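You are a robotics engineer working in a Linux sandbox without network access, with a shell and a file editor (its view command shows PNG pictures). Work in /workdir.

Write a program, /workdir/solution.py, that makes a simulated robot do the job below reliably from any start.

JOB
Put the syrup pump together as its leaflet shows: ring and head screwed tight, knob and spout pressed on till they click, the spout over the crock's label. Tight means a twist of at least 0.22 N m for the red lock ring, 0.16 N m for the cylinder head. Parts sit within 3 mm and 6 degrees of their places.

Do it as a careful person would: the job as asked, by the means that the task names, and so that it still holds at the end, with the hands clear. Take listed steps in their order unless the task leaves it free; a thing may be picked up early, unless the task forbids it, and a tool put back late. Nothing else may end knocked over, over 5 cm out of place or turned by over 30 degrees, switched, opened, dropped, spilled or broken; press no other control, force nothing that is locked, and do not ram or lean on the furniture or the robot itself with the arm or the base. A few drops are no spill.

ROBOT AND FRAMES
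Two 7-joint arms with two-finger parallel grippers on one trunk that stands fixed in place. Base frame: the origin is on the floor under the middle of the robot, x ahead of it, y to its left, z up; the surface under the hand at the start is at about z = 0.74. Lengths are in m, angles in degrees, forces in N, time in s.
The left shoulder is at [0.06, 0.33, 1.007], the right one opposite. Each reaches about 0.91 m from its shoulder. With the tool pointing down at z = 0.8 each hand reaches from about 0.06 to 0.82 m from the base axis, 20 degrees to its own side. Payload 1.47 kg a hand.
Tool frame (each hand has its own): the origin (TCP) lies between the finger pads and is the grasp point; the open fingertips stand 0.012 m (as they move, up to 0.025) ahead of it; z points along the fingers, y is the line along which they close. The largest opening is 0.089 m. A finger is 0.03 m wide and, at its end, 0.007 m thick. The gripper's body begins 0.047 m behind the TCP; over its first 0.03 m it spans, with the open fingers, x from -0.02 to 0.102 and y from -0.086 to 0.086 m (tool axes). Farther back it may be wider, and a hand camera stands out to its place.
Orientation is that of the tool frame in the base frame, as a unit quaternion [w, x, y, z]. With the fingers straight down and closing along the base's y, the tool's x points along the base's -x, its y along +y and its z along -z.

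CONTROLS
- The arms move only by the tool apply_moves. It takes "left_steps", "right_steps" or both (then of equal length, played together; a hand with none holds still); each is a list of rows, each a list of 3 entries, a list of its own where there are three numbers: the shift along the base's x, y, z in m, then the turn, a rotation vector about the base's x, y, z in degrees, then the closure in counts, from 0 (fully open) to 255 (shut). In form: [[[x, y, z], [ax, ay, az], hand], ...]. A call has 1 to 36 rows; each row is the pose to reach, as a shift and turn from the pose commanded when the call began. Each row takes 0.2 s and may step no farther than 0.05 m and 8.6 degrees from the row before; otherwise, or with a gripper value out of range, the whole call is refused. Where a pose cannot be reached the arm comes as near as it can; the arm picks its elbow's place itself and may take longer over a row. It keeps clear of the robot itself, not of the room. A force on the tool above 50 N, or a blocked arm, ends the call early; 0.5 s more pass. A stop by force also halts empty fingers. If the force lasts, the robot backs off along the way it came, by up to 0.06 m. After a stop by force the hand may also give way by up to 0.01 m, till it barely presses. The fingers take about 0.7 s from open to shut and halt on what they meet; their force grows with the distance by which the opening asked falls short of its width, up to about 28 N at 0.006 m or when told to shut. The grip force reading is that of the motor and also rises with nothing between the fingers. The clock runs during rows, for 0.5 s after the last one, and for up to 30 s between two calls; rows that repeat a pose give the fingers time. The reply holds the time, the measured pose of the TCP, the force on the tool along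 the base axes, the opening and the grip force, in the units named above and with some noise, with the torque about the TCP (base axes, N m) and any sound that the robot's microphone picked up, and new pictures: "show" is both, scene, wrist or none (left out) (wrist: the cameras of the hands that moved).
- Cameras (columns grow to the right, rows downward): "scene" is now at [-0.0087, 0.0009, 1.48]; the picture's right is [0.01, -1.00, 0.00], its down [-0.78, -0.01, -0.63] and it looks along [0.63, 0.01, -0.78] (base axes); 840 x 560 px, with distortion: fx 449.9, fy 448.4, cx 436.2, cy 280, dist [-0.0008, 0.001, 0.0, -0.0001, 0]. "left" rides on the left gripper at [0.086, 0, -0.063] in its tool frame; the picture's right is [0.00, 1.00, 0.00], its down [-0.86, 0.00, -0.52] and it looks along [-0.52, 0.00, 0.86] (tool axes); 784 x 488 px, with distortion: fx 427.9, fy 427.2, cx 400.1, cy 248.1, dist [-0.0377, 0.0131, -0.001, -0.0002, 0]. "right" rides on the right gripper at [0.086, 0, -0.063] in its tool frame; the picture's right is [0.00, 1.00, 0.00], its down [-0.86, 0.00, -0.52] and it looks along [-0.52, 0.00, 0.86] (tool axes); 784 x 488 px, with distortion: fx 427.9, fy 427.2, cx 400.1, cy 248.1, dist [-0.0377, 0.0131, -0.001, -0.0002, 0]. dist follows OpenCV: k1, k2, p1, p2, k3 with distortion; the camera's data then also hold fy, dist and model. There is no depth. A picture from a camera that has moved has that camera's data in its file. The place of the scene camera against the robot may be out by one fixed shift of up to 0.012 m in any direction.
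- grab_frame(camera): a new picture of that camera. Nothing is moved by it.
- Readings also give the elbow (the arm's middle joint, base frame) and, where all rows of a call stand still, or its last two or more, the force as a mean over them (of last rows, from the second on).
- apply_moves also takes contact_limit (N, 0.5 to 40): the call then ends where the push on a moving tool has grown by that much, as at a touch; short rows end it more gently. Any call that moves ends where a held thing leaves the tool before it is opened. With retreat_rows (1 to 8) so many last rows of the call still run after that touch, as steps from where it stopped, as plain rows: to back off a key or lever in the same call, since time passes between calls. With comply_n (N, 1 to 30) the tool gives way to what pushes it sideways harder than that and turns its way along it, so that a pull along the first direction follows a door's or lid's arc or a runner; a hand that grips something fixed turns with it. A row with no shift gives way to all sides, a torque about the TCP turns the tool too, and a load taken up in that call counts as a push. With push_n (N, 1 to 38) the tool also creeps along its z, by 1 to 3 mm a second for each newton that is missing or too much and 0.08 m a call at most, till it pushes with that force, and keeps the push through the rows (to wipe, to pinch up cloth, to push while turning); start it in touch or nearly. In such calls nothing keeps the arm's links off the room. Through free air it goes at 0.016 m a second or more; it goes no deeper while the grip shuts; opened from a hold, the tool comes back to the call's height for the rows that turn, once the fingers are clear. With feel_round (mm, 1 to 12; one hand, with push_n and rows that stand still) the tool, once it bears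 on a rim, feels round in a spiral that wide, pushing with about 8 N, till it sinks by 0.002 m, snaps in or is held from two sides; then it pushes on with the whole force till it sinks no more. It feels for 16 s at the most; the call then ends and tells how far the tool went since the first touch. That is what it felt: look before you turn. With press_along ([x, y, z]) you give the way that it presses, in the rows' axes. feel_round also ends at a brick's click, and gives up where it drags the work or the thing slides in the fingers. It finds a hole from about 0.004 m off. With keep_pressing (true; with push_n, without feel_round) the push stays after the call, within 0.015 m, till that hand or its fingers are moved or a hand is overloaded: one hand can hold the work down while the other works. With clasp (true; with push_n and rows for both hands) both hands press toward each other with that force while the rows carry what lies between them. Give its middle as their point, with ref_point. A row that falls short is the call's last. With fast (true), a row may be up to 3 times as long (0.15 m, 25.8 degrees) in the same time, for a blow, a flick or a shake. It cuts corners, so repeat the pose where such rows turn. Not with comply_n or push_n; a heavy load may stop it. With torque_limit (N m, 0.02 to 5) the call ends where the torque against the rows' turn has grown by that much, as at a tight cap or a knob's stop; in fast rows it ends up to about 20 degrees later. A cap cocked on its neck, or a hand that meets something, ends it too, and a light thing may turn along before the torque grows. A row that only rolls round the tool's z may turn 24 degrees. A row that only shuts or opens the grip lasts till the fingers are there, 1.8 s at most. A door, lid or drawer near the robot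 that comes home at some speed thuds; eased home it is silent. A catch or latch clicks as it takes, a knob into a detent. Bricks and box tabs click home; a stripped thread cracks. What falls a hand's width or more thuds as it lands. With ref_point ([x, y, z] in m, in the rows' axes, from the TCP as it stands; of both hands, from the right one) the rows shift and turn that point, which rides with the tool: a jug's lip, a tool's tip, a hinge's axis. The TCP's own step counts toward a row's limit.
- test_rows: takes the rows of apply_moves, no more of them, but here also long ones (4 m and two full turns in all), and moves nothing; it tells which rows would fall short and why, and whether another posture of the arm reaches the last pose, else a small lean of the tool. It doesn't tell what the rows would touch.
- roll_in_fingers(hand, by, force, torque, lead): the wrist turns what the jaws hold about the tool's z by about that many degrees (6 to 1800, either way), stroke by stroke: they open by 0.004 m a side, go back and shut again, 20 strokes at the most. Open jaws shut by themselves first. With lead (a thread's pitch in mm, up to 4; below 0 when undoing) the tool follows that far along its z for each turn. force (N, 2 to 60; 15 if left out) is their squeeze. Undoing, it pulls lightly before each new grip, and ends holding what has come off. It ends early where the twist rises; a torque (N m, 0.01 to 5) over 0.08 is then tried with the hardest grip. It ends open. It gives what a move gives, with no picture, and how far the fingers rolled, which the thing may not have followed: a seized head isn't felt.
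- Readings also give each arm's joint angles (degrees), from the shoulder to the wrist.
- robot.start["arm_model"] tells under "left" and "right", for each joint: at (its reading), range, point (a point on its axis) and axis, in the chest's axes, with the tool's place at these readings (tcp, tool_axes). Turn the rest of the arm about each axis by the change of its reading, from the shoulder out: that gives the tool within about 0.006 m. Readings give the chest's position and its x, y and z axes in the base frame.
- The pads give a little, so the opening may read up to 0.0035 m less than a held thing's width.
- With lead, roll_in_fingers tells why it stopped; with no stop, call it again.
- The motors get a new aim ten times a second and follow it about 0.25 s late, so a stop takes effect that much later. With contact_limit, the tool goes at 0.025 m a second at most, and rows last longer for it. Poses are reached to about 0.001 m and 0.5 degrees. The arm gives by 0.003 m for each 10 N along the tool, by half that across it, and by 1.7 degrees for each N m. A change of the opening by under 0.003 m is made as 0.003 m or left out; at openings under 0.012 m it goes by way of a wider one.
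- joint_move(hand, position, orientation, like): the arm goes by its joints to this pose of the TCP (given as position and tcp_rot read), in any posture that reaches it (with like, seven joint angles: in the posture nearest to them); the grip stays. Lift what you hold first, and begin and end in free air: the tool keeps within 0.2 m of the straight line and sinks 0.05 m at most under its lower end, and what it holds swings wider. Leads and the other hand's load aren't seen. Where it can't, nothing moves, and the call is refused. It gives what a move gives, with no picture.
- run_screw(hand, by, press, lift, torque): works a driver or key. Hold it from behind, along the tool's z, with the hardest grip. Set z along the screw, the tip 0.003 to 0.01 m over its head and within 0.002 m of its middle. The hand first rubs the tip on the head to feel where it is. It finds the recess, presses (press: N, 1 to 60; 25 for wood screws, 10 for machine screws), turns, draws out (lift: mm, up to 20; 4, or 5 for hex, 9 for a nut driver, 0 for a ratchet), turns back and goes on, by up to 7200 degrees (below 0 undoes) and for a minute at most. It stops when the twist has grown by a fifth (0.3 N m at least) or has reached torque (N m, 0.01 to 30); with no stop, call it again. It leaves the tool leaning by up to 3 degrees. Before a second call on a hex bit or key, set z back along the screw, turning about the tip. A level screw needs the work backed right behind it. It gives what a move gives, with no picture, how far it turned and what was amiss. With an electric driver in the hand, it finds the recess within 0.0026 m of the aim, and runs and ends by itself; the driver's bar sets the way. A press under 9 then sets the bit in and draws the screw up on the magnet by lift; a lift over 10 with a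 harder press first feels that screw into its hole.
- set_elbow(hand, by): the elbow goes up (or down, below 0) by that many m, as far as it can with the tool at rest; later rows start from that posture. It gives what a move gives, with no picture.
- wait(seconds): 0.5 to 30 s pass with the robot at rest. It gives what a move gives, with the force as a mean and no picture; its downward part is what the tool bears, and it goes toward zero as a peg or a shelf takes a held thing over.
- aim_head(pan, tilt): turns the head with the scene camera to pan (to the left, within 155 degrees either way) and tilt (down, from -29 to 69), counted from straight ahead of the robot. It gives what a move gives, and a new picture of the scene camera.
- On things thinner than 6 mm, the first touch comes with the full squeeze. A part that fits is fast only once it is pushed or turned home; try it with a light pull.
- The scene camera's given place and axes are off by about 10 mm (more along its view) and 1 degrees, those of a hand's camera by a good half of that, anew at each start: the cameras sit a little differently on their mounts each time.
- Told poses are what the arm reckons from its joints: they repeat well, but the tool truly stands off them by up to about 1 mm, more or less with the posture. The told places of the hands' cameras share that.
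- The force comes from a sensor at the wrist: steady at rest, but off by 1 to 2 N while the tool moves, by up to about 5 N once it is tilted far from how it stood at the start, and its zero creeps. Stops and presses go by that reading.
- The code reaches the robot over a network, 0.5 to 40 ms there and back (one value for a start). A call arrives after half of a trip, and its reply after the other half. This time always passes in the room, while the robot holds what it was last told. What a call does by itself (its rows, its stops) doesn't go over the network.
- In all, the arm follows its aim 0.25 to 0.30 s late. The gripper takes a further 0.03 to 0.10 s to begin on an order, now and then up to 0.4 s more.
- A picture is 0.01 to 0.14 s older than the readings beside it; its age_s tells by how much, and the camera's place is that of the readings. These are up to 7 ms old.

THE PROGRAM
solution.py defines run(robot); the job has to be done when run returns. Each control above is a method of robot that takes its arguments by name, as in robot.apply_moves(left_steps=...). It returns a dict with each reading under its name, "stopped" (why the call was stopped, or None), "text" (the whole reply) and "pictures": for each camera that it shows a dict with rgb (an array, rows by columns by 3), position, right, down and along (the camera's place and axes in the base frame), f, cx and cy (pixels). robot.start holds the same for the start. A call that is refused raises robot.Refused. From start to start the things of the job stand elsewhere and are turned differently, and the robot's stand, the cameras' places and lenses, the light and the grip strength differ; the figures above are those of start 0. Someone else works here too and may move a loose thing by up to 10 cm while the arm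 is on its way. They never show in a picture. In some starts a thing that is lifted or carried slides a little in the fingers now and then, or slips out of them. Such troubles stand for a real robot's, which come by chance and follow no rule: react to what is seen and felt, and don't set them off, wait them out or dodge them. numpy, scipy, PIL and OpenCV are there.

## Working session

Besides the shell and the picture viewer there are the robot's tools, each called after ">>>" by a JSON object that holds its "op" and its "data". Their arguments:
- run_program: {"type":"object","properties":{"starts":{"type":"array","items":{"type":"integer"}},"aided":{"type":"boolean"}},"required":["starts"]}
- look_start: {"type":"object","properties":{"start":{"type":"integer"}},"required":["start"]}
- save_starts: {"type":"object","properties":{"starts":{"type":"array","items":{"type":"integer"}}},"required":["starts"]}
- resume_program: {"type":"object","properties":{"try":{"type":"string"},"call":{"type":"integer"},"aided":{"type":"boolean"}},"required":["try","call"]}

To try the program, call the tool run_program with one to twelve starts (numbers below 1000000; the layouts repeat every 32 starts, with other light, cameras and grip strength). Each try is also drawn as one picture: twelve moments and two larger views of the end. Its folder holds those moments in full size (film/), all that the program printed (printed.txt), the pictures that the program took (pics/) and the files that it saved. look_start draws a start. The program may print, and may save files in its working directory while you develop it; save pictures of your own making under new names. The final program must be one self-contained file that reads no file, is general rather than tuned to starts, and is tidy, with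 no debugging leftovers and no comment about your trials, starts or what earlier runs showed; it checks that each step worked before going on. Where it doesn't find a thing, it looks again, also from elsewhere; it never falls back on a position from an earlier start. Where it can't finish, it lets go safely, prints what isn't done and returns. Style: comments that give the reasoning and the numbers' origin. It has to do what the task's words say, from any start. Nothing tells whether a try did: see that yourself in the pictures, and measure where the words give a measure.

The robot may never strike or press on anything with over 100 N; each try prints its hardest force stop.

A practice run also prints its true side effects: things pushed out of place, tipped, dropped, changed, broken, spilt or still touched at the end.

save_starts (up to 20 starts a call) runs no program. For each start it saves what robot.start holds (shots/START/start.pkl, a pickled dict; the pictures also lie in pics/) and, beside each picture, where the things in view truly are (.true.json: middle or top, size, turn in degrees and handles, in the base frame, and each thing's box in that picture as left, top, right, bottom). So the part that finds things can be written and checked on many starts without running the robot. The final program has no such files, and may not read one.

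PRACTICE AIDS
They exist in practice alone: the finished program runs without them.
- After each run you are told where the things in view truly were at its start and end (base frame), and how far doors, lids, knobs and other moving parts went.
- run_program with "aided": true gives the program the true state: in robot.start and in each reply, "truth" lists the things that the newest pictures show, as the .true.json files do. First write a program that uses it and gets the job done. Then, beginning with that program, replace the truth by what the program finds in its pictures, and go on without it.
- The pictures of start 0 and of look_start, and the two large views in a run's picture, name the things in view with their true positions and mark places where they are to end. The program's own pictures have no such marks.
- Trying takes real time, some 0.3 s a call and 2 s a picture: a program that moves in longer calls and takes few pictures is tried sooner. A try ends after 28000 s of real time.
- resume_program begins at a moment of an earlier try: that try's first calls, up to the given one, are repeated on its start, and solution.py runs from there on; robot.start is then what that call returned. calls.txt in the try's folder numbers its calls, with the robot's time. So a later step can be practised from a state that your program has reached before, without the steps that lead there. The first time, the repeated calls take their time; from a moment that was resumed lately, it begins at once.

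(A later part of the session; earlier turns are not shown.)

```bash
cd /workdir && ls runs | tail -15 && wc -l src/*.py && for r in runs/031_*; do echo == $r; grep -E "TROUBLE|STOP|REFUSED|SHORT|CRASH" $r/log.txt | cut -c1-220 | head -12; done
```

```text
030_start46
030_start47
030_start60
031_start73
031_start78
031_start79
031_start80
031_start81
031_start85
031_start86
031_start88
031_start89
031_start90
031_start91
031_start93
    13 src/00_head.py
    96 src/10_geom.py
   230 src/20_shapes.py
    70 src/25_parts.py
    47 src/28_hand.py
   259 src/30_view.py
   133 src/35_search.py
   354 src/40_bench.py
    79 src/50_chain.py
   305 src/55_arm.py
   107 src/60_grasp.py
   559 src/70_job.py
  2252 total
== runs/031_start73
483 799s/181 TROUBLE cylinder head it stuck 6 mm short of its seat @ assemble put_on
812 1362s/270    STOP stopped in row 1 (right hand): the held thing left the tool; the commanded pose is now the measured one
== runs/031_start78
610 1030s/182    STOP stopped in row 13 (right hand): the held thing left the tool; the commanded pose is now the measured one
610 1030s/182 TROUBLE knob it slipped out of the fingers @ assemble put_on aim look_closely go
637 1078s/398 TROUBLE knob no hand can get at it @ assemble take approach make_plan
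663 1146s/555 TROUBLE knob no hand can get at it @ assemble take approach make_plan
689 1219s/731 TROUBLE knob no hand can get at it @ assemble take approach make_plan
715 1286s/896 TROUBLE knob no hand can get at it @ assemble take approach make_plan
741 1353s/1056 TROUBLE knob no hand can get at it @ assemble take approach make_plan
767 1430s/1229 TROUBLE knob no hand can get at it @ assemble take approach make_plan
== runs/031_start79
738 1176s/168    STOP stopped in row 3 (left hand): the held thing left the tool; the commanded pose is now the measured one
== runs/031_start80
716 1185s/200    STOP stopped in row 2 (right hand): the held thing left the tool; the commanded pose is now the measured one
== runs/031_start81
709 1142s/237 TROUBLE spout no hand can get at it @ assemble take approach make_plan
746 1262s/292 TROUBLE spout no hand can get at it @ assemble take approach make_plan
786 1353s/332 TROUBLE spout no hand can get at it @ assemble take approach make_plan
826 1447s/369 TROUBLE spout no hand can get at it @ assemble take approach make_plan
866 1549s/414 TROUBLE spout no hand can get at it @ assemble take approach make_plan
898 1609s/454 TROUBLE spout no hand can get at it @ assemble take approach make_plan
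929 1687s/484 TROUBLE spout no hand can get at it @ assemble take approach make_plan
== runs/031_start85
117 200s/92    STOP stopped (left hand): the held thing left the tool; the commanded pose is now the measured one
117 200s/92 TROUBLE cover it slipped out of the fingers @ assemble put_on aim look_closely go swing_over
668 1077s/164    STOP stopped in row 8 (left hand): the held thing left the tool; the commanded pose is now the measured one
668 1077s/164 TROUBLE knob it slipped out of the fingers @ assemble take move
811 1295s/195    STOP stopped in row 3 (left hand): the held thing left the tool; the commanded pose is now the measured one
== runs/031_start86
118 208s/94    STOP stopped in row 5 (left hand): the held thing left the tool; the commanded pose is now the measured one
118 208s/94 TROUBLE cover it slipped out of the fingers @ assemble put_on aim look_closely go
751 1213s/195 REFUSED joint_move it found no way there; nothing moved
792 1272s/199    STOP stopped in row 3 (left hand): the held thing left the tool; the commanded pose is now the measured one
== runs/031_start88
741 1285s/247    STOP stopped in row 3 (left hand): the held thing left the tool; the commanded pose is now the measured one
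== runs/031_start89
740 1299s/286    STOP stopped in row 2 (right hand): the held thing left the tool; the commanded pose is now the measured one
== runs/031_start90
761 1282s/244    STOP stopped in row 1 (right hand): the held thing left the tool; the commanded pose is now the measured one
764 1286s/244 TROUBLE spout it didn't click @ assemble press
798 1359s/268    STOP stopped in row 3 (left hand): the held thing left the tool; the commanded pose is now the measured one
== runs/031_start91
== runs/031_start93
767 1247s/218    STOP stopped in row 3 (right hand): the held thing left the tool; the commanded pose is now the measured one
```

```bash
cd /workdir && cat src/70_job.py
```

```text
# ---------------------------------------------------------------------------------------------
# The job
# ---------------------------------------------------------------------------------------------

PITCH = 2  # mm for each turn, of both threads
# Where a part is tried next if it doesn't go in: two rings, finer than its play of about 2 mm.
SPIRAL = MM * np.vstack([0 * X, 1.8 * turn(Z, [0, 180, 60, 240, 120, 300]) @ X,
                         3.6 * turn(Z, np.arange(0, 360, 36)) @ X])
RISER = Grip(22, 120, 104, RISER_X, (0, 180))  # where the pump is held to slide it
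WALL = Grip(5, 88, 70, 82.5, (90, 270))  # ... and the empty crock


def lettering(view, crock, others):
    """How strongly light and dark alternate along the middle of the crock's +x wall.

    The wall is glossy and mirrors the table, so the label is told by its letters, not its colour.
    Gives None if the view doesn't show that place.
    """
    points = carry(crock, np.mgrid[85.5:86, -25:25:0.5, 38:66].T[:, :, 0] * MM)
    seen = view.sees(points.reshape(-1, 3), others).reshape(points.shape[:2])
    light = np.log(sample(view.rgb, view.project(points)).mean(2) + 10)
    fine, broad = (ndimage.gaussian_filter(light, (1, width)) for width in (1, 6))
    return np.mean(abs(fine - broad)[seen]) if seen.mean() > 0.3 else None


class Job:
    def __init__(self, robot):
        self.link, self.bench = Link(robot), Bench()
        self.arms = [Arm(self.link, side, self.bench) for side in ('left', 'right')]
        self.arm = self.arms[0]  # the one at work; the other is parked
        self.crock = self.bench.crock
        self.plan = Plan()  # the last one
        self.failures = []  # (arm, tool pose) of the plans that didn't work for this part

    def use(self, arm):
        self.arms[arm is self.arms[0]].park()
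        self.arm = arm
        return arm

    def spotter(self, place):
        """The arm that looks at a place: the nearer one."""
        return self.use(min(self.arms, key=lambda arm: norm(arm.chain.shoulder - place)
                            - 0.1 * (arm is self.arm)))

    # Finding things

    def survey(self):
        """Each hand looks down on its half of the bench from six places. Its fingers stand at
        three openings in these pictures, which so tell as well where its camera truly sits.
        """
        groups = []
        stations = [(0.38, 0.41), (0.63, 0.41), (0.68, 0.19), (0.66, -0.03), (0.38, -0.03),
                    (0.38, 0.19)]
        for arm in map(self.use, self.arms):
            shots = []
            for (x, y), opening in zip(stations, [0.019, 0.054, WIDEST, 0.019, 0.054, WIDEST]):
                eye = np.array([x, y * arm.sign, 1.16])
                ahead = turn_onto(-Z, [max(0.52 - x, 0), 0, TABLE - eye[2]])
                rotation = ahead @ turn(Z, 90 * arm.sign) @ turn(Y, 31) @ DOWN
                arm.go(pose(rotation, eye - rotation @ CAMERA[:3, 3]))
                arm.grip(opening)
                shots.append(arm.shoot())
            arm.camera, _ = camera_in_tool(shots)
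            # Most of what the pictures show is grey table.
            pixels = np.vstack([picture['rgb'][::8, ::8].reshape(-1, 3) for picture, _ in shots])
            arm.grey = np.median((pixels + 1.0) / (pixels.mean(1, keepdims=True) + 1), 0)
            groups.append([arm.view(*shot) for shot in shots])
        self.bench.find_all(groups)
        for thing in self.bench.things:
            if thing.pose is None:
                self.search_for(thing)
        self.bench.strangers = strange_heights(sum(groups, []), self.bench.standing())

    def search_for(self, thing, least=LIKELY):
        """Looks for a thing anew, all over the bench if need be. Gives whether it was found, with
        some least match.
        """
        spots = [np.array([x, y, TABLE]) for x in (0.35, 0.58, 0.81) for y in (-0.3, 0.03, 0.36)]
        hint = np.r_[thing.hint, TABLE]
        best = None, 0
        for spot in [hint] + sorted(spots, key=lambda spot: norm(spot - hint)):
            arm = self.spotter(spot)
            eyes = spot + 0.36 * Z + 0.1 * turn(Z, [60, 180, 300]) @ X
            views = [arm.look_from(eye, spot) for eye in eyes]
            found = self.bench.find(thing, [views], spot - 0.2, spot + 0.2)
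            best = max(best, found, key=lambda one: one[1])
            if best[1] > (SURE + LIKELY) / 2:
                break
        if best[1] > least:
            self.bench.put(thing, best[0])
        return best[1] > least

    def recover(self, thing):
        """Finds a lost thing. A load would block the view, so that has to be put back first."""
        if self.arm.held or not self.search_for(thing, FAINT):
            raise Trouble(f"the {thing.name} isn't to be seen")

    def locate(self, thing, views):
        """Measures a thing in close views. Gives whether they showed it about where it was
        thought to be. If they didn't show it at all, it is looked for anew.
        """
        before, middle = thing.pose, thing.middle
        frame, match = thing.measure(before, views, 6)
        if match < SURE:  # someone may have moved it, by up to 0.1 m
            found = self.bench.find(thing, [views], middle - 0.13, middle + 0.13)
            frame, match = found if found[1] > max(1.1 * match, LIKELY) else (frame, match)
        if match < FAINT:
            thing.not_at += (middle[:2],)
            self.recover(thing)
            return False
        self.bench.put(thing, frame)
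        return norm(thing.middle - middle) < 0.025

    @staticmethod
    def still_there(thing, views):
        """A last look, as someone may have moved the thing while the hand came. If a load hides
        all but some 150 pixels of its outline, the touch has to tell.
        """
        if sum(view.outline(thing.shape, thing.pose)[2].sum() for view in views) < 150:
            return True
        return fit(thing.shape, thing.pose, views, (0.5, 0.5, 0.5, 1, 1, 1), 2)[1] > FAINT

    def find_label(self):
        """Looks whether the label is on the crock's near end; else it is on the far one."""
        bench, crock = self.bench, self.crock
        if crock.pose is None:
            self.recover(crock)
        for aside in (0, 0.1, -0.1):
            wall, eye = carry(crock.pose, [[0.085, 0, 0.05], [0.24, aside, 0.26]])
            view = self.spotter(wall).look_from(eye, wall)
            if self.locate(crock, [view]):
                score = lettering(view, crock.pose, bench.standing())
                if score is not None:
                    # The letters give about 0.2, the bare wall about 0.01.
                    bench.label = bench.label if score > 0.06 else -bench.label
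                    return bench.put(crock, crock.pose)
        raise Trouble("the crock's near end is hidden")

    # Taking a part and putting it down

    def planner(self, part, crock):
        """A planner for carrying a part, with the crock at some pose."""
        things = self.bench.standing(part, self.crock) + [(self.crock.shape, crock)]
        relief = Relief(things, self.bench.strangers, (part.shape, part.pose))
        return Planner(self.arms, relief, self.failures)

    def way_onto(self, part, crock, ceiling=np.inf):
        seat = crock @ part.seat(part.loose)
        return self.planner(part, crock).carrying(part, part.pose, seat, ceiling)

    def way_to(self, thing, grip):
        planner = Planner(self.arms, self.bench.round_about(thing), self.failures)
        return planner.bearing(grip, self.bench.placed(thing))

    def make_room(self, part):
        """Slides the crock aside if that makes an awkward part much easier to take and put on."""
        now, ceiling = self.crock.pose, self.way_onto(part, self.crock.pose).cost - 5
        handle = (self.bench.body, RISER) if self.bench.levels else (self.crock, WALL)
        if ceiling < 6 or not self.way_to(*handle).arm:
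            return
        options = [(20 * np.hypot(x, y) + abs(yaw) / 30, pose(turn(Z, yaw), [x, y, 0]))
                   for x, y, yaw in product((0.05, 0, -0.04, -0.08, -0.13),
                                            (-0.05, 0, 0.03, 0.07, 0.12), (-30, 0, 30))]
        foot = CROCK.skin[CROCK.skin[:, 2] < 3.5 * MM][::3]
        relief, best = self.bench.relief(self.crock), None
        for bother, change in sorted(options, key=lambda option: option[0]):
            place = shifted(now, change[:3, 3]) @ pose(change[:3, :3])
            room = relief.room(carry(np.array([now, *line(now, place, 0.01)]), foot)).min(1)
            if room.min() >= min(room[0], 6 * MM) and room[-1] > 8 * MM:
                plan = self.way_onto(part, place, ceiling - bother)
                if plan.arm:
                    best, ceiling = place, plan.cost + bother
        if best is None:
            return
        arm = self.reach_for(*handle)
        if near(self.crock.pose, now, 6 * MM, 4):
            arm.seize(handle[1].width)
            hold = inverse(arm.tool) @ self.crock.pose
            arm.move(best @ inverse(hold), 4, contact_limit=12)
            self.bench.put(self.crock, arm.tool @ hold)
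        arm.release()
        self.inspect(handle[0])  # it may have turned in the fingers

    def make_plan(self, part):
        """Plans a part's way onto the pump, or, if no one grasp will do, to a better pose on the
        bench. Gives whether it is the first.
        """
        self.plan = self.way_onto(part, self.crock.pose)
        if self.plan.arm:
            return True
        planner = self.planner(part, self.crock.pose)
        spot = planner.relief.free_spot(part.shape.reach + 0.04)
        # A part that stands on a peg can be turned there; else it is laid on the table.
        stops = [turned(part.pose, turn(Z, yaw), part.pose[:3, 3]) for yaw in (90, -90, 180)
                 if lean(part.pose) < 12 and 0 not in part.rests]
        for rest, yaw in product(part.rests, range(0, 360, 45)):
            stop = pose(turn(Z, yaw) @ turn(X, rest)) @ pose(place=-part.shape.middle)
            stops.append(shifted(stop, spot - carry(stop, part.shape.skin)[:, 2].min() * Z))
        for stop in map(part.tidied, stops):
            if planner.carrying(part, stop, self.bench.placed(part, part.loose), 25).arm:
                self.plan = planner.carrying(part, part.pose, stop)
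                if self.plan.arm:
                    return False
        part.pose = None
        raise Trouble('no hand can get at it')

    def approach(self, part):
        """Brings the open fingers over a part. Gives whether the plan leads onto the pump."""
        for attempt in range(5):
            if not attempt or not self.way_onto(part, self.crock.pose).arm:
                self.make_room(part)
            self.make_plan(part)
            first, arm = self.plan, self.use(self.plan.arm)
            if not self.locate(part, arm.look_closely(first.pick, part.middle)):
                continue
            direct = self.make_plan(part)
            # What was measured holds only for the posture from which it was seen.
            pick = self.plan.pick
            if self.plan.arm is arm and angle_between(pick[:3, 2], first.pick[:3, 2]) < 35:
                arm.grip((self.plan.grip.width + GAPE) * MM)
                top = carry(part.pose, part.shape.skin)[:, 2].max()
                arm.go(shifted(pick, (top + 0.02 - carry(pick, arm.bulk)[:, 2].min()) * Z))
                if self.still_there(part, [arm.look()]):
                    return direct
        raise Trouble("its place couldn't be made out")

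    def take(self, part):
        """Picks a part up. Gives whether it is held so that it can go onto the pump."""
        if part.pose is None:
            self.recover(part)
        direct = self.approach(part)
        arm, plan = self.arm, self.plan
        touched = arm.touches(plan.pick, step=4)
        seen = inverse(arm.tool) @ plan.start
        if touched:  # e.g. on what the part leans against; enough of it may be between the pads
            grips = [grip for grip in part.grips if grip.width == plan.grip.width]
            x, _, z = carry(seen, np.array([grip.contact for grip in grips])).T
            inside = np.minimum(15 * MM - abs(x), fingertip(plan.grip.width * MM) - z)
            if inside.max() < 2 * MM:
                raise Trouble('the fingers came down on something')
            plan.grip = grips[np.argmax(inside)]
        arm.seize(plan.grip.width)
        # The pads centre the part and square it up; only errors along their faces stay.
        rotation = turn(swing(inverse(plan.grasp), seen) * Y, 1) @ plan.grasp[:3, :3].T
        contact = plan.grip.contact
        arm.hold = pose(rotation, carry(seen, contact) * [1, 0, 1]) @ pose(place=-contact)
        arm.held, part.pose = part, plan.start
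        arm.move(raised(arm.tool, 35), 5)
        return direct

    def set_down(self, frame):
        """Puts the held part on the bench."""
        arm, part = self.arm, self.arm.held
        tool = frame @ inverse(arm.hold)
        arm.go(raised(tool, 35))
        arm.touches(raised(tool, -3))
        self.bench.put(part, part.tidied(frame))
        arm.release()

    def let_go(self):
        """After a trouble: puts a held part back where it was, and frees the fingers."""
        if self.arm.held:
            self.set_down(self.arm.held.pose)
        elif self.arm.tool[2, 3] < TALLEST:
            self.arm.release()

    # Putting a part on the pump

    def check_hold(self, views):
        """Measures the held part in the fingers. The camera sees it from one side only, so what
        was known before the grip is kept for a small part, unless it has clearly slid.
        """
        arm, part = self.arm, self.arm.held
        if part.sketch:  # from so near, any of the spring's coils passes for its end
            return
        views, up = [view.from_tool() for view in views], arm.hold[:3, 2]
        slack = (0.7, 4, 2 * (part is not self.bench.cover) + 0.3, 3, 0.2, 3)
        axes = np.c_[np.cross(Y, up), Y, up]
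        kept = fit(part.shape, arm.hold, views, [0.05] * 6, 0.5)
        slid = fit(part.shape, arm.hold, views, slack, 8, axes=axes, pivot=self.plan.grip.contact)
        if slid[1] > kept[1] + 0.12 * part.round:
            arm.hold = slid[0]

    def opening_for(self, part, views):
        """The pose in which a part enters, from a fit of just the piece that takes it."""
        bench, seat = self.bench, self.bench.placed(part, part.entry)
        # The plunger's rod can lean; the pump body only has play in the crock.
        host, slack = bench.plunger, (1.5, 1.5, 0.02, 2, 2, 1)
        if part is bench.body:
            host, slack = self.crock, (0.02, 0.02, 2, 2, 2, 0.2)
        elif part.entry < MOUTH + 10:
            host, slack = bench.body, (0.02, 0.02, 1, 2, 2, 1)
        pivot = carry(inverse(bench.placed(host)), seat[:3, 3])
        frame, match = fit(host.shape, bench.placed(host), views, slack, 4,
                           [(bench.pump(host), self.crock.pose)], pivot=pivot)
        if match < FAINT:
            return seat
        facing = heading(seat if part.x else frame)
        return pose(turn(Z, facing), [*carry(frame, pivot)[:2], seat[2, 3]])

    def aim(self, part):
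        """Brings the held part over its opening, and gives the pose in which it enters there."""
        arm = self.arm
        for _ in range(3):
            seat = self.bench.placed(part, part.entry)
            views = arm.look_closely(seat @ inverse(arm.hold), seat[:3, 3])
            self.check_hold(views)
            if self.locate(self.crock, arm.past_load(views)):
                tool = self.bench.placed(part, part.entry) @ inverse(arm.hold)
                arm.go(raised(tool, 25))
                arm.touches(raised(tool, 10))
                last = [arm.look()]
                self.check_hold(last)
                if self.still_there(self.crock, arm.past_load(last)):
                    return self.opening_for(part, arm.past_load(views + last))
        raise Trouble("the crock's place couldn't be made out")

    def put_on(self, part):
        """Lowers the held part into its place on the pump and lets go of it."""
        arm, entry = self.arm, self.aim(part)
        if part is self.bench.body:
            entry = self.ease_into_crock(entry)
        elif part.entry > part.loose:
            entry = self.feel_into(part, entry)
        end = raised(entry, part.loose - part.entry) @ inverse(arm.hold)
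        if part.entry == part.loose:
            arm.settle(raised(end, 3), arm.hold[:3, 3])
        # The spout mustn't click yet: it can't be turned once it has, and is squared up first.
        if part.drops or part is self.bench.spout:
            arm.touches(end)
        elif not arm.touches(raised(end, -9 - 0.6 * part.rubs), 5 + part.rubs) and not part.rubs:
            raise Trouble('it came down on nothing')
        short = (arm.tool - end)[2, 3] / MM
        if short > 4 and not part.push:
            raise Trouble(f'it stuck {short:.0f} mm short of its seat')
        proud = short if part.push and short > 3 else 0
        self.bench.mount(part, part.home if part.drops else part.loose + proud)
        arm.release()

    def feel_into(self, part, entry):
        """Lowers the held part into its opening, trying round about if it lands on the rim."""
        arm = self.arm
        for offset in SPIRAL:
            tool = shifted(entry, offset) @ inverse(arm.hold)
            arm.settle(raised(tool, 4), arm.hold[:3, 3])
            arm.touches(raised(tool, -9 - 0.6 * part.rubs), 3 + part.rubs, 1.5)
            if arm.tool[2, 3] < tool[2, 3] - 4.5 * MM:
                return shifted(entry, offset)
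            arm.move(raised(tool, 8), 5)
            self.check_hold([arm.look()])  # the rim may have shifted it in the fingers
        raise Trouble("it doesn't go in")

    def ease_into_crock(self, entry):
        """The body has 2 mm of play and the rim no lead-in: so one end goes in first, tilted and
        well clear of its wall, and slides up to that wall before the other end comes down.
        """
        arm = self.arm
        steps = (8, 6, 7), (8, -8, 7), (-3, -8, 7), (-2, -12, 0), (-1, -30, 0)  # inward, up, tilt
        for aside, yaw in ((0, 0), (0, 0), (1.5, 0), (-1.5, 0), (0, 1), (0, -1)):
            ways = np.array([[
                entry @ pose(turn(Z, yaw), np.array([-side * inward, aside, up]) * MM)
                @ turned(pose(), turn(Y, side * tilt), side * BODY.high[0] * X) @ inverse(arm.hold)
                for inward, up, tilt in steps] for side in (-1, 1)])
            slack = np.minimum(arm.chain.slack(ways).min(1), 0.03)
            above, inside, at_wall, level, deeper = ways[np.argmax(slack)]
            arm.settle(above, arm.hold[:3, 3])
            if not arm.touches(inside, 4):
                arm.move(at_wall, 3)
                if not (arm.touches(level, 5, 1) or arm.touches(deeper, 5)):
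                    return entry @ pose(turn(Z, yaw), aside * MM * Y)
            arm.move(raised(arm.tool, 12 + (above - arm.tool)[2, 3] / MM), 5)
            entry = self.aim(arm.held)  # the touch may have shifted both the crock and the body
        raise Trouble("it doesn't go into the crock")

    # Fastening a part

    def reach_for(self, thing, grip):
        """Brings the open fingers round a part that is on the pump, or round the crock's wall."""
        for _ in range(4):
            self.plan = self.way_to(thing, grip)
            if not self.plan.arm:
                raise Trouble('no hand can get at it')
            arm = self.use(self.plan.arm)
            seen = self.inspect(thing)
            if near(seen, self.plan.start, 0.025, 20) and self.arm is arm:
                tool = seen @ self.plan.grasp
                arm.grip((grip.width + GAPE) * MM if grip.width else 0)
                arm.go(raised(tool, 45))
                if self.still_there(self.crock, [arm.look()]):
                    arm.touches(tool)
                    if not near(arm.tool, tool, 8 * MM, 4):
                        raise Trouble('the fingers came down on something')
                    return arm
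        raise Trouble("the crock's place couldn't be made out")

    def press(self, part, clicks):
        """Presses a push fit home, no harder than it takes."""
        arm = self.reach_for(part, part.push)
        free = arm.read('contact_force')
        if part.push.width:
            # The pads square the spout up by its tube. Held there it would jam askew, so they
            # let go again and press on its cap.
            arm.seize(part.push.width)
            arm.grip((part.push.width + 3) * MM)
        for force in (14, 20, 26, 32, 36, 38, 38):
            arm.push(force, free)
            if self.link.clicks > clicks:
                break
        arm.ease(free)
        arm.release()
        if part.clicks and self.link.clicks == clicks:
            raise Trouble("it didn't click")

    def stroke(self, part, axis):
        """How far the hand can go back about a thread's axis, clear and at ease, and how far it
        can turn from there.
        """
        arm, relief, angles = self.arm, self.bench.round_about(part), np.arange(-150, 151, 10)
        frames, now = turned(arm.tool, turn(Z, angles), axis), len(angles) // 2
        costs = arm.effort(frames, relief) + relief.crowding(carry(raised(frames, -3), arm.bulk))
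        joints = arm.chain.solve(frames)[0][:, :6]
        free = (costs < costs[now] + 3) & np.all(abs(joints - joints[now]) < 45, 1)
        runs = ndimage.label(free | (abs(angles) <= 20))[0]
        nearest = sorted(angles[runs == runs[now]], key=abs)[:16]
        return max(nearest), np.ptp(nearest)

    def screw(self, part):
        """Runs a ring down its thread in strokes, clockwise, and tightens it.

        By its own weight the crock holds just 0.2 N m, so toward the thread's end the hand presses
        it onto the table. There the strokes are slow as well, since a stop takes effect late.
        """
        grip = part.grips[0]
        arm = self.reach_for(part, grip)
        axis = (arm.tool @ inverse(self.plan.grasp))[:3, 3]
        by, span = self.stroke(part, axis)
        start = raised(turned(arm.tool, turn(Z, by), axis), -self.bench.levels[part])
        snug, tight, wound = False, False, 0
        while wound < 5 * 360:
            level = self.bench.levels[part]
            left = 360 * (level - part.home) / PITCH
            back = turn(Z, np.linspace(-by, 0, int(by / 8) + 2))
            arm.follow(turned(raised(start, level), back, axis))
            free, slack = arm.read('contact_force'), arm.twist(axis)
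            arm.seize(grip.width)
            if snug or left < 120:
                arm.push(11, free)
            if snug:
                snug, tight = False, self.tighten(part, axis, slack)
            elif left < 120:
                snug = arm.circle(axis, -min(span, 59), 3, torque_limit=0.16)
                snug = snug or arm.twist(axis) - slack > 0.12
            else:
                by = min(span, left - 90)
                snug = arm.circle(axis, -by, sink=PITCH * by / 360, torque_limit=0.16)
            arm.ease(free)
            if tight:
                return arm.release()
            by = max(swing(arm.tool, start)[2], 3)
            wound += by
            self.bench.mount(part, max(level - PITCH * by / 360, part.home + 0.1))
            arm.grip((grip.width + GAPE) * MM)
        raise Trouble("it doesn't get tight")

    def tighten(self, part, axis, slack):
        """Twists a snug ring in small steps, reading the twist at rest, until that is well over
        what the job asks. Gives whether it got there.
        """
        for step in range(20):
            self.arm.circle(axis, -1.5)
            twist = self.arm.twist(axis) - slack
            if twist > part.torque + 0.14:
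                return True
            if step > 5 and twist < 0.08:
                break
        return False

    # Checking

    def inspect(self, thing):
        """Makes sure that a part is on the pump, and gives its pose there. It is seen from where
        the hand works on it, or from above if it lies deep in a tube.
        """
        bench = self.bench
        for _ in range(3):
            frame = bench.placed(thing)
            if thing.drops:
                mouth = bench.placed(thing, MOUTH)[:3, 3]
                views = [self.arm.look_from(mouth + 0.17 * Z, mouth)]
            else:
                views = self.arm.look_closely(frame @ self.plan.grasp, frame[:3, 3])
            if self.locate(self.crock, views):
                break
        guess, rest = bench.placed(thing), [(bench.pump(thing), self.crock.pose)]
        if thing is self.crock:
            return guess
        frame, match = fit(thing.sketch or thing.shape, guess, views, (2, 2, 2, 2, 2, 1), 4, rest)
        if match * thing.evidence(frame, views, rest) > 0.7 * FAINT:
            return shifted(guess, (frame - guess)[:3, 3] * [1, 1, 0])
        if self.search_for(thing):
            bench.mount(thing, None)
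            raise Trouble("it isn't on the pump")
        print(f"{thing.name}: it was felt to go on and lies nowhere else, but can't be made out")
        return guess

    def assemble(self, part, clicks):
        """Does one step of the leaflet, from whatever state an earlier try has left."""
        levels = self.bench.levels
        for _ in range(3):
            if part not in levels:
                if self.take(part):
                    self.put_on(part)
                else:
                    self.set_down(self.plan.goal)
        if part not in levels:
            raise Trouble("it couldn't be brought within reach")
        if part.torque and levels[part] != part.home:
            self.screw(part)
        elif levels[part] != part.home and self.link.clicks == clicks:
            self.press(part, clicks)
        self.bench.mount(part, part.home)
        self.inspect(part)

    def collect(self):
        """Gets ready for another try. Whatever went wrong may have moved the crock."""
        self.let_go()
        if self.plan.arm:
            self.failures.append((self.plan.arm, self.plan.pick))
        if self.crock.pose is not None:
            self.recover(self.crock)

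    def persist(self, name, step, *arguments):
        """Tries a step until it works, a few times at most. Gives whether it did."""
        self.failures = []
        for attempt in range(7):
            try:
                if attempt:
                    self.collect()
                step(*arguments)
                return True
            except Trouble as trouble:
                print(f'{name}: {trouble}')
        return False

    def finish(self):
        for arm in (self.arm, *self.arms):
            arm.park()


def run(robot):
    job = Job(robot)
    left = list(job.bench.parts)
    if job.persist('survey', job.survey) and job.persist('label', job.find_label):
        while left and job.persist(left[0].name, job.assemble, left[0], job.link.clicks):
            del left[0]
    if left:
        job.persist('letting go', job.let_go)
    job.persist('parking', job.finish)
    print('Not done: ' + ', '.join(part.name for part in left) if left else 'The pump is together.')
```

```bash
cd /workdir && cat src/00_head.py src/10_geom.py src/25_parts.py src/28_hand.py src/60_grasp.py
```

```text
"""Puts the syrup pump together, in the order of its leaflet."""
from copy import copy
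from dataclasses import dataclass
from functools import cached_property, lru_cache
from itertools import product

import cv2
import numpy as np
from numpy.lib.stride_tricks import sliding_window_view
from scipy import ndimage
from scipy.spatial import ConvexHull
from scipy.spatial.transform import Rotation

# ---------------------------------------------------------------------------------------------
# Poses (4 x 4 matrices; lengths in m, angles in degrees)
# ---------------------------------------------------------------------------------------------

MM = 0.001
X, Y, Z = np.eye(3)
DOWN = np.diag([-1.0, 1.0, -1.0])  # fingers straight down, the camera on the robot's side


def norm(v):
    return np.linalg.norm(v, axis=-1)


def unit(v):
    v = np.asarray(v, float)
    return v / np.maximum(norm(v), 1e-12)[..., None]


def turn(axis, degrees):
    """Rotation matrix (one for each angle, if several are given) about an axis."""
    return Rotation.from_rotvec(np.multiply.outer(np.radians(degrees), axis)).as_matrix()


def turn_vector(rotation):
    return Rotation.from_matrix(rotation).as_rotvec(degrees=True)


def turn_onto(a, b):
    """The shortest rotation that takes direction a to direction b."""
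    return Rotation.align_vectors([unit(b)], [unit(a)])[0].as_matrix()


def angle_between(a, b):
    return np.degrees(np.arccos(np.clip(np.sum(unit(a) * unit(b), -1), -1, 1)))


def wrapped(degrees):
    return (degrees + 180) % 360 - 180


def pose(rotation=np.eye(3), place=(0, 0, 0)):
    place = np.asarray(place, float)
    out = np.zeros(np.broadcast_shapes(rotation.shape[:-2], place.shape[:-1]) + (4, 4))
    out[..., :3, :3], out[..., :3, 3], out[..., 3, 3] = rotation, place, 1
    return out


def inverse(frame):
    return np.linalg.inv(frame)


def carry(frame, points):
    """Points given in a frame (or in each of several), seen from the frame's parent."""
    points = np.asarray(points, float)
    place = frame[..., :3, 3] if points.ndim == 1 else frame[..., None, :3, 3]
    return points @ np.swapaxes(frame[..., :3, :3], -1, -2) + place


def shifted(frame, by):
    return pose(frame[..., :3, :3], frame[..., :3, 3] + by)


def raised(frame, millimetres):
    return shifted(frame, np.multiply.outer(millimetres, MM * Z))


def turned(frame, rotation, about):
    """A frame turned about a point, both given in its parent."""
    return pose(rotation, about - rotation @ about) @ frame


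def swing(start, end):
    """The turn from one frame to another, as a vector in degrees."""
    return turn_vector(end[..., :3, :3] @ np.swapaxes(start[..., :3, :3], -1, -2))


def near(frame, other, distance, degrees):
    return (norm((frame - other)[..., :3, 3]) < distance) & (norm(swing(frame, other)) < degrees)


def line(start, end, step):
    """Poses on the straight way to another, at most a step and 8 degrees (one row) apart."""
    shift, by = (end - start)[:3, 3], swing(start, end)
    shares = np.linspace(0, 1, int(max(norm(shift) / step, norm(by) / 8)) + 2)[1:]
    return pose(turn(by, shares) @ start[:3, :3], start[:3, 3] + np.outer(shares, shift))


def heading(frame):
    """How far a frame's x axis is turned about the vertical."""
    return np.degrees(np.arctan2(frame[..., 1, 0], frame[..., 0, 0]))


def lean(frame):
    return angle_between(frame[..., :3, 2], Z)


# ---------------------------------------------------------------------------------------------
# The pump's parts, in mm, as measured in close pictures. Each frame lies in the middle of the
# part's foot, with z up and x toward the label when the pump stands assembled.
# ---------------------------------------------------------------------------------------------

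def slab(bottom, top, half, at=(0, 0), corner=2):
    return Turned([(0, bottom), (corner, bottom), (corner, top), (0, top)], at,
                  np.subtract(half, corner))


def post(radius, height, at=(0, 0), bore=0, bottom=0):
    return Turned([(bore, bottom), (radius, bottom), (radius, height), (bore, height)], at)


def bent(corners, radius):
    """An evenly divided path along straight runs, rounded at their corners."""
    corners = np.array(corners, float)
    path = [corners[0]]
    for before, corner, after in zip(corners, corners[1:], corners[2:]):
        into, out = unit(corner - before), unit(after - corner)
        bend, axis = angle_between(into, out), unit(np.cross(into, out))
        start = corner - into * radius * np.tan(np.radians(bend / 2))
        centre = start + radius * np.cross(axis, into)
        path += list(centre + turn(axis, np.linspace(0, bend, 12)) @ (start - centre))
    path = np.array(path + [corners[-1]])
    run = np.r_[0, np.cumsum(norm(np.diff(path, axis=0)))]
    return np.stack([np.interp(np.linspace(0, run[-1], 80), run, c) for c in path.T], 1)


def coil(radius, height, turns, wire):
    """A spring's wire: so many open turns, and three quarters of a flat one at each end."""
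    run = np.linspace(-0.75, turns + 0.75, 24 * turns)
    rise = wire + (height - 2 * wire) * np.clip(run / turns, 0, 1)
    return Tube(turn(Z, 360 * run) @ X * radius + np.outer(rise, Z), wire)


CROCK = Shape(Turned([(0, 0), (9, 0), (11, 1), (12, 3), (12, 97.5), (11.7, 98.7), (10.7, 99.7),
                      (9.5, 100), (8.3, 99.7), (7.3, 98.7), (7, 97.5), (7, 7), (6.2, 5.5),
                      (5.4, 4.6), (4, 4), (0, 4)], half=(73, 38)))
CROCK_FLOOR = 6
CYLINDER_X, RISER_X = -40, 50
MOUTH, ROD_TOP = 128.6, 189  # heights over the body's foot: of both tubes, of the seated plunger
BODY = Shape(Turned([(15.3, 10), (19, 10), (19, 92), (25, 92), (25, 94), (19, 94), (19, 126.4),
                     (17.5, 128.6), (15.3, 128.6)], (CYLINDER_X, 0)),
             Turned([(7.9, 10), (11, 10), (11, 127.6), (10, 128.9), (7.9, 128.9)], (RISER_X, 0)),
             slab(2, 10, (78, 12.7)), *[slab(0, 5, (7.5, 43), (x, 0)) for x in (-60.3, 60.3)])
FIN_X = 12
COVER = Shape(Pierced((87, 52), 2, [(CYLINDER_X, 20), (RISER_X, 12)]),
              slab(2, 16, (3.5, 22), (FIN_X, 0), corner=1))
RING = Shape(post(27.6, 12, bore=19.45))
COLLAR = Shape(post(13, 12, bore=6.6))
HEAD = Shape(Turned([(20, 0), (24.7, 0), (24.7, 15), (23, 17), (6.5, 17), (6.5, 14), (20, 14)]))
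KNOB = Shape(Turned([(6.2, 0), (11, 0), (20, 12), (20, 22), (16, 27), (0, 27), (0, 12), (6.2, 12)]))
PLUNGER = Shape(Turned([(0, 0), (13.7, 0), (14.7, 2), (14.7, 15), (5.9, 15), (5.9, 92.4),
                        (4.6, 95), (0, 95)]))
# Its rod mirrors what is near, so the plunger is told by the blue seal round its piston.
SEAL = (15.2 * Ball.CIRCLE + 7.5 * Z) * MM
SPOUT = Shape(Turned([(12.4, 0), (14.8, 0), (14.8, 21.2), (8, 27.4), (0, 27.4), (0, 18),
                      (11.3, 18), (11.3, 2)]),
              Tube(bent([(0, 0, 27.4), (0, 0, 48.5), (67.4, 0, 48.5), (73.7, 0, 30)], 11), 5.8))
# The spring is told from other things by its wire, but measured better as a plain sleeve.
WIRE = Shape(coil(12.6, 68, 10, 1.1))
SPRING = Shape(post(13.6, 68.4, bore=11.8, bottom=1.6))
LARGE_BALL, SMALL_BALL = Shape(Ball(9.5)), Shape(Ball(6.35))
# The drying board with its two pegs and its ring socket: not a part, but in the fingers' way.
BOARD_TOP = 8
BOARD = Shape(slab(0, BOARD_TOP, (135, 100)), post(10, 22, (15, -65), bottom=BOARD_TOP),
              post(10, 28, (92, 54), bottom=BOARD_TOP), post(20, 16, (92, -45), 16, BOARD_TOP))


# ---------------------------------------------------------------------------------------------
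# The hand, in its tool frame (figures from the robot's description, the rest measured on it)
# ---------------------------------------------------------------------------------------------

WIDEST = 0.0889
GAPE = 10  # mm that the fingers stand wider than a part that they take or leave
CAMERA = pose(turn(Y, -31) @ turn(Z, 90), [0.086, 0, -0.063])  # its nominal place


def fingertip(opening):
    """How far the fingertips stand ahead of the TCP: they swing on 55 mm links."""
    return np.sqrt(0.055 ** 2 - (opening / 2 - 0.009) ** 2) - 0.030


def finger_boxes(opening):
    """Both fingers as boxes (low, high): the thin end, the shank, the knuckle and the link."""
    one = np.array([[[-16, 0, -19], [16, 7, 0]], [[-16, 0, -37], [16, 14, -19]],
                    [[-14, 2, -65], [14, 28, -37]], [[-8, 10, -95], [8, 51, -65]]])
    one = one * MM + [0, opening / 2, fingertip(opening)]
    return np.vstack([one, np.sort(one * [1, -1, 1], axis=1)])


def hand_boxes(opening):
    """The fingers, the palm, the body with its motor, the camera on its arm, and the wrist."""
    rest = [[[-25, -52, -82], [25, 52, -47]], [[-30, -50, -120], [30, 50, -82]],
            [[-38, -50, -150], [38, 50, -120]], [[-56, -20, -121], [-25, 20, -83]],
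            [[66, -16, -90], [106, 16, -60]], [[30, -8, -120], [90, 8, -80]],
            [[-42, -42, -290], [42, 42, -150]]]
    return np.vstack([finger_boxes(opening), np.array(rest) * MM])


def box_corners(box):
    return np.stack(np.meshgrid(*box.T), -1).reshape(-1, 3)


@lru_cache(16)
def hand_points(*openings):
    """Points on the hand's skin at these openings (mm), closer together toward the fingertips."""
    points = []
    for low, high in np.vstack([hand_boxes(opening * MM) for opening in openings]):
        step = np.interp(-high[2], [0, 0.06, 0.15], [7, 12, 20]) * MM
        grid = np.stack(np.meshgrid(*[np.linspace(a, b, int((b - a) / step) + 2)
                                      for a, b in zip(low, high)]), -1).reshape(-1, 3)
        points.append(grid[np.any((grid == low) | (grid == high), 1)])
    return np.unique(np.vstack(points), axis=0)


# ---------------------------------------------------------------------------------------------
# Choosing an arm and a grasp
# ---------------------------------------------------------------------------------------------

@dataclass
class Plan:
    """How a part gets from one pose to another."""

    cost: float = np.inf
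    arm: Arm = None
    start: np.ndarray = None  # a round part's frame is turned to suit the goal
    goal: np.ndarray = None
    grasp: np.ndarray = None  # the tool's pose in the part's frame
    grip: Grip = None

    @property
    def pick(self):
        return self.start @ self.grasp


def grasps(grip, tilt):
    """Ways to lay the pads on a grip, as (cost, tool poses for all spins), the best first.

    The hand is tilted about the line along which it closes; above 0, its camera is on top. The
    contact lies some way in from the pad's lower side edge and from its end, as far as leaves
    the pad's lowest corner above the grip's floor. The pad is 30 mm wide.
    """
    rotations = turn(Z, grip.spins) @ turn(Y, tilt) @ DOWN
    sin, cos = np.sin(np.radians(abs(tilt))), max(np.cos(np.radians(tilt)), 0.01)
    found = []
    for side in (15, 10, 20, 6, 24, 3.5):
        deepest = (grip.height - grip.floor - side * sin) / cos
        for end in {min(depth, deepest) for depth in (12, 7, 3)} if deepest > 2.8 else ():
            on_pad = np.array([np.copysign(1, tilt) * (side - 15), 0, -end]) * MM
            on_pad[2] += fingertip(grip.width * MM)
            cost = ((side - 15) / 8) ** 2 + 6 / end
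            found.append((cost, pose(rotations, grip.contact - rotations @ on_pad)))
    return sorted(found, key=lambda grasp: grasp[0])


class Planner:
    """Weighs all arms, tilts, spins and places on the pads for one part."""

    TILTS = sorted([*range(-60, 121, 15), -22, -7, 7, 22], key=abs)

    def __init__(self, arms, relief, failures):
        self.arms, self.relief, self.failures = arms, relief, failures

    def reaching(self, arm, frames, lift):
        """The cost of coming down onto tool poses; what has failed before costs more."""
        costs = arm.effort(np.vstack([frames, raised(frames, lift)]), self.relief)
        failed = sum(4 * near(frames, frame, 0.03, 25) for by, frame in self.failures if by is arm)
        leaning = ((180 - lean(frames)) / 35) ** 2
        # Fingers that don't stand side by side couldn't come down on both sides of the part.
        askew = np.where(abs(frames[:, 2, 1]) < 0.2, 0, np.inf)
        travel = norm(swing(arm.tool, frames)) / 400 + norm((frames - arm.tool)[:, :3, 3])
        return costs.reshape(2, -1).max(0) + failed + leaning + askew + travel

    def carrying(self, part, start, goal, ceiling=np.inf):
        """The best plan for taking a part from one pose to another, if any is under a ceiling."""
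        best, itself = Plan(ceiling), Relief([(part.shape, start)])
        starts = [start, part.flipped(start, start[:3, 1])][:1 + part.two_ended]
        for tilt, frame, (rank, grip), arm in product(self.TILTS, starts, enumerate(part.grips),
                                                      self.arms):
            ways, spins = grasps(grip, tilt), np.array(grip.spins)
            if not ways or rank / 2 + (tilt / 35) ** 2 + ways[0][0] > best.cost:
                continue
            taking = self.reaching(arm, frame @ ways[0][1], 60)
            if np.isinf(taking).all():
                continue
            giving = self.reaching(arm, goal @ ways[0][1], part.entry - part.loose + 30)
            hand, gaping = (hand_points(grip.width + gap, grip.width + GAPE) for gap in (0, GAPE))
            # A round part may be put down at another spin than it was taken at.
            respin = abs(wrapped(spins[:, None] - spins)) / 400
            respin[respin > 0] += 0 if part.round else np.inf
            # Weight that hangs beside the grip turns a part more easily about the closing line.
            respin += abs(grip.x * np.cos(np.radians(spins))) / 40
            for cost, family in ways:
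                if rank / 2 + cost + taking.min() + giving.min() >= best.cost:
                    break
                picks, places = frame @ family, goal @ family
                take = taking + self.relief.crowding(carry(picks, hand))
                take[np.isinf(itself.crowding(carry(picks, gaping)))] = np.inf
                give = giving + self.relief.crowding(carry(places, hand))
                totals = rank / 2 + cost + take[:, None] + give + respin
                i, j = np.unravel_index(np.argmin(totals), totals.shape)
                if totals[i, j] < best.cost:
                    best = Plan(totals[i, j], arm, picks[i] @ inverse(family[j]), goal, family[j],
                                grip)
        return best

    def bearing(self, grip, frame):
        """The best plan for laying the fingers on a thing that stays where it is, with room to
        turn the hand by 30 degrees either way if the grip allows any spin.
        """
        best, hand = Plan(), hand_points(grip.width, grip.width + GAPE)
        for tilt, arm in product(self.TILTS, self.arms):
            for cost, family in grasps(grip, tilt)[:2]:
                totals = (cost + self.reaching(arm, frame @ family, 40)
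                          + self.relief.crowding(carry(frame @ family, hand)))
                if grip.spins == Grip.spins:
                    totals = ndimage.maximum_filter1d(totals, 5, mode='wrap')
                if totals.min() < best.cost:
                    best = Plan(totals.min(), arm, frame, frame, cheapest(family, totals), grip)
        return best
```

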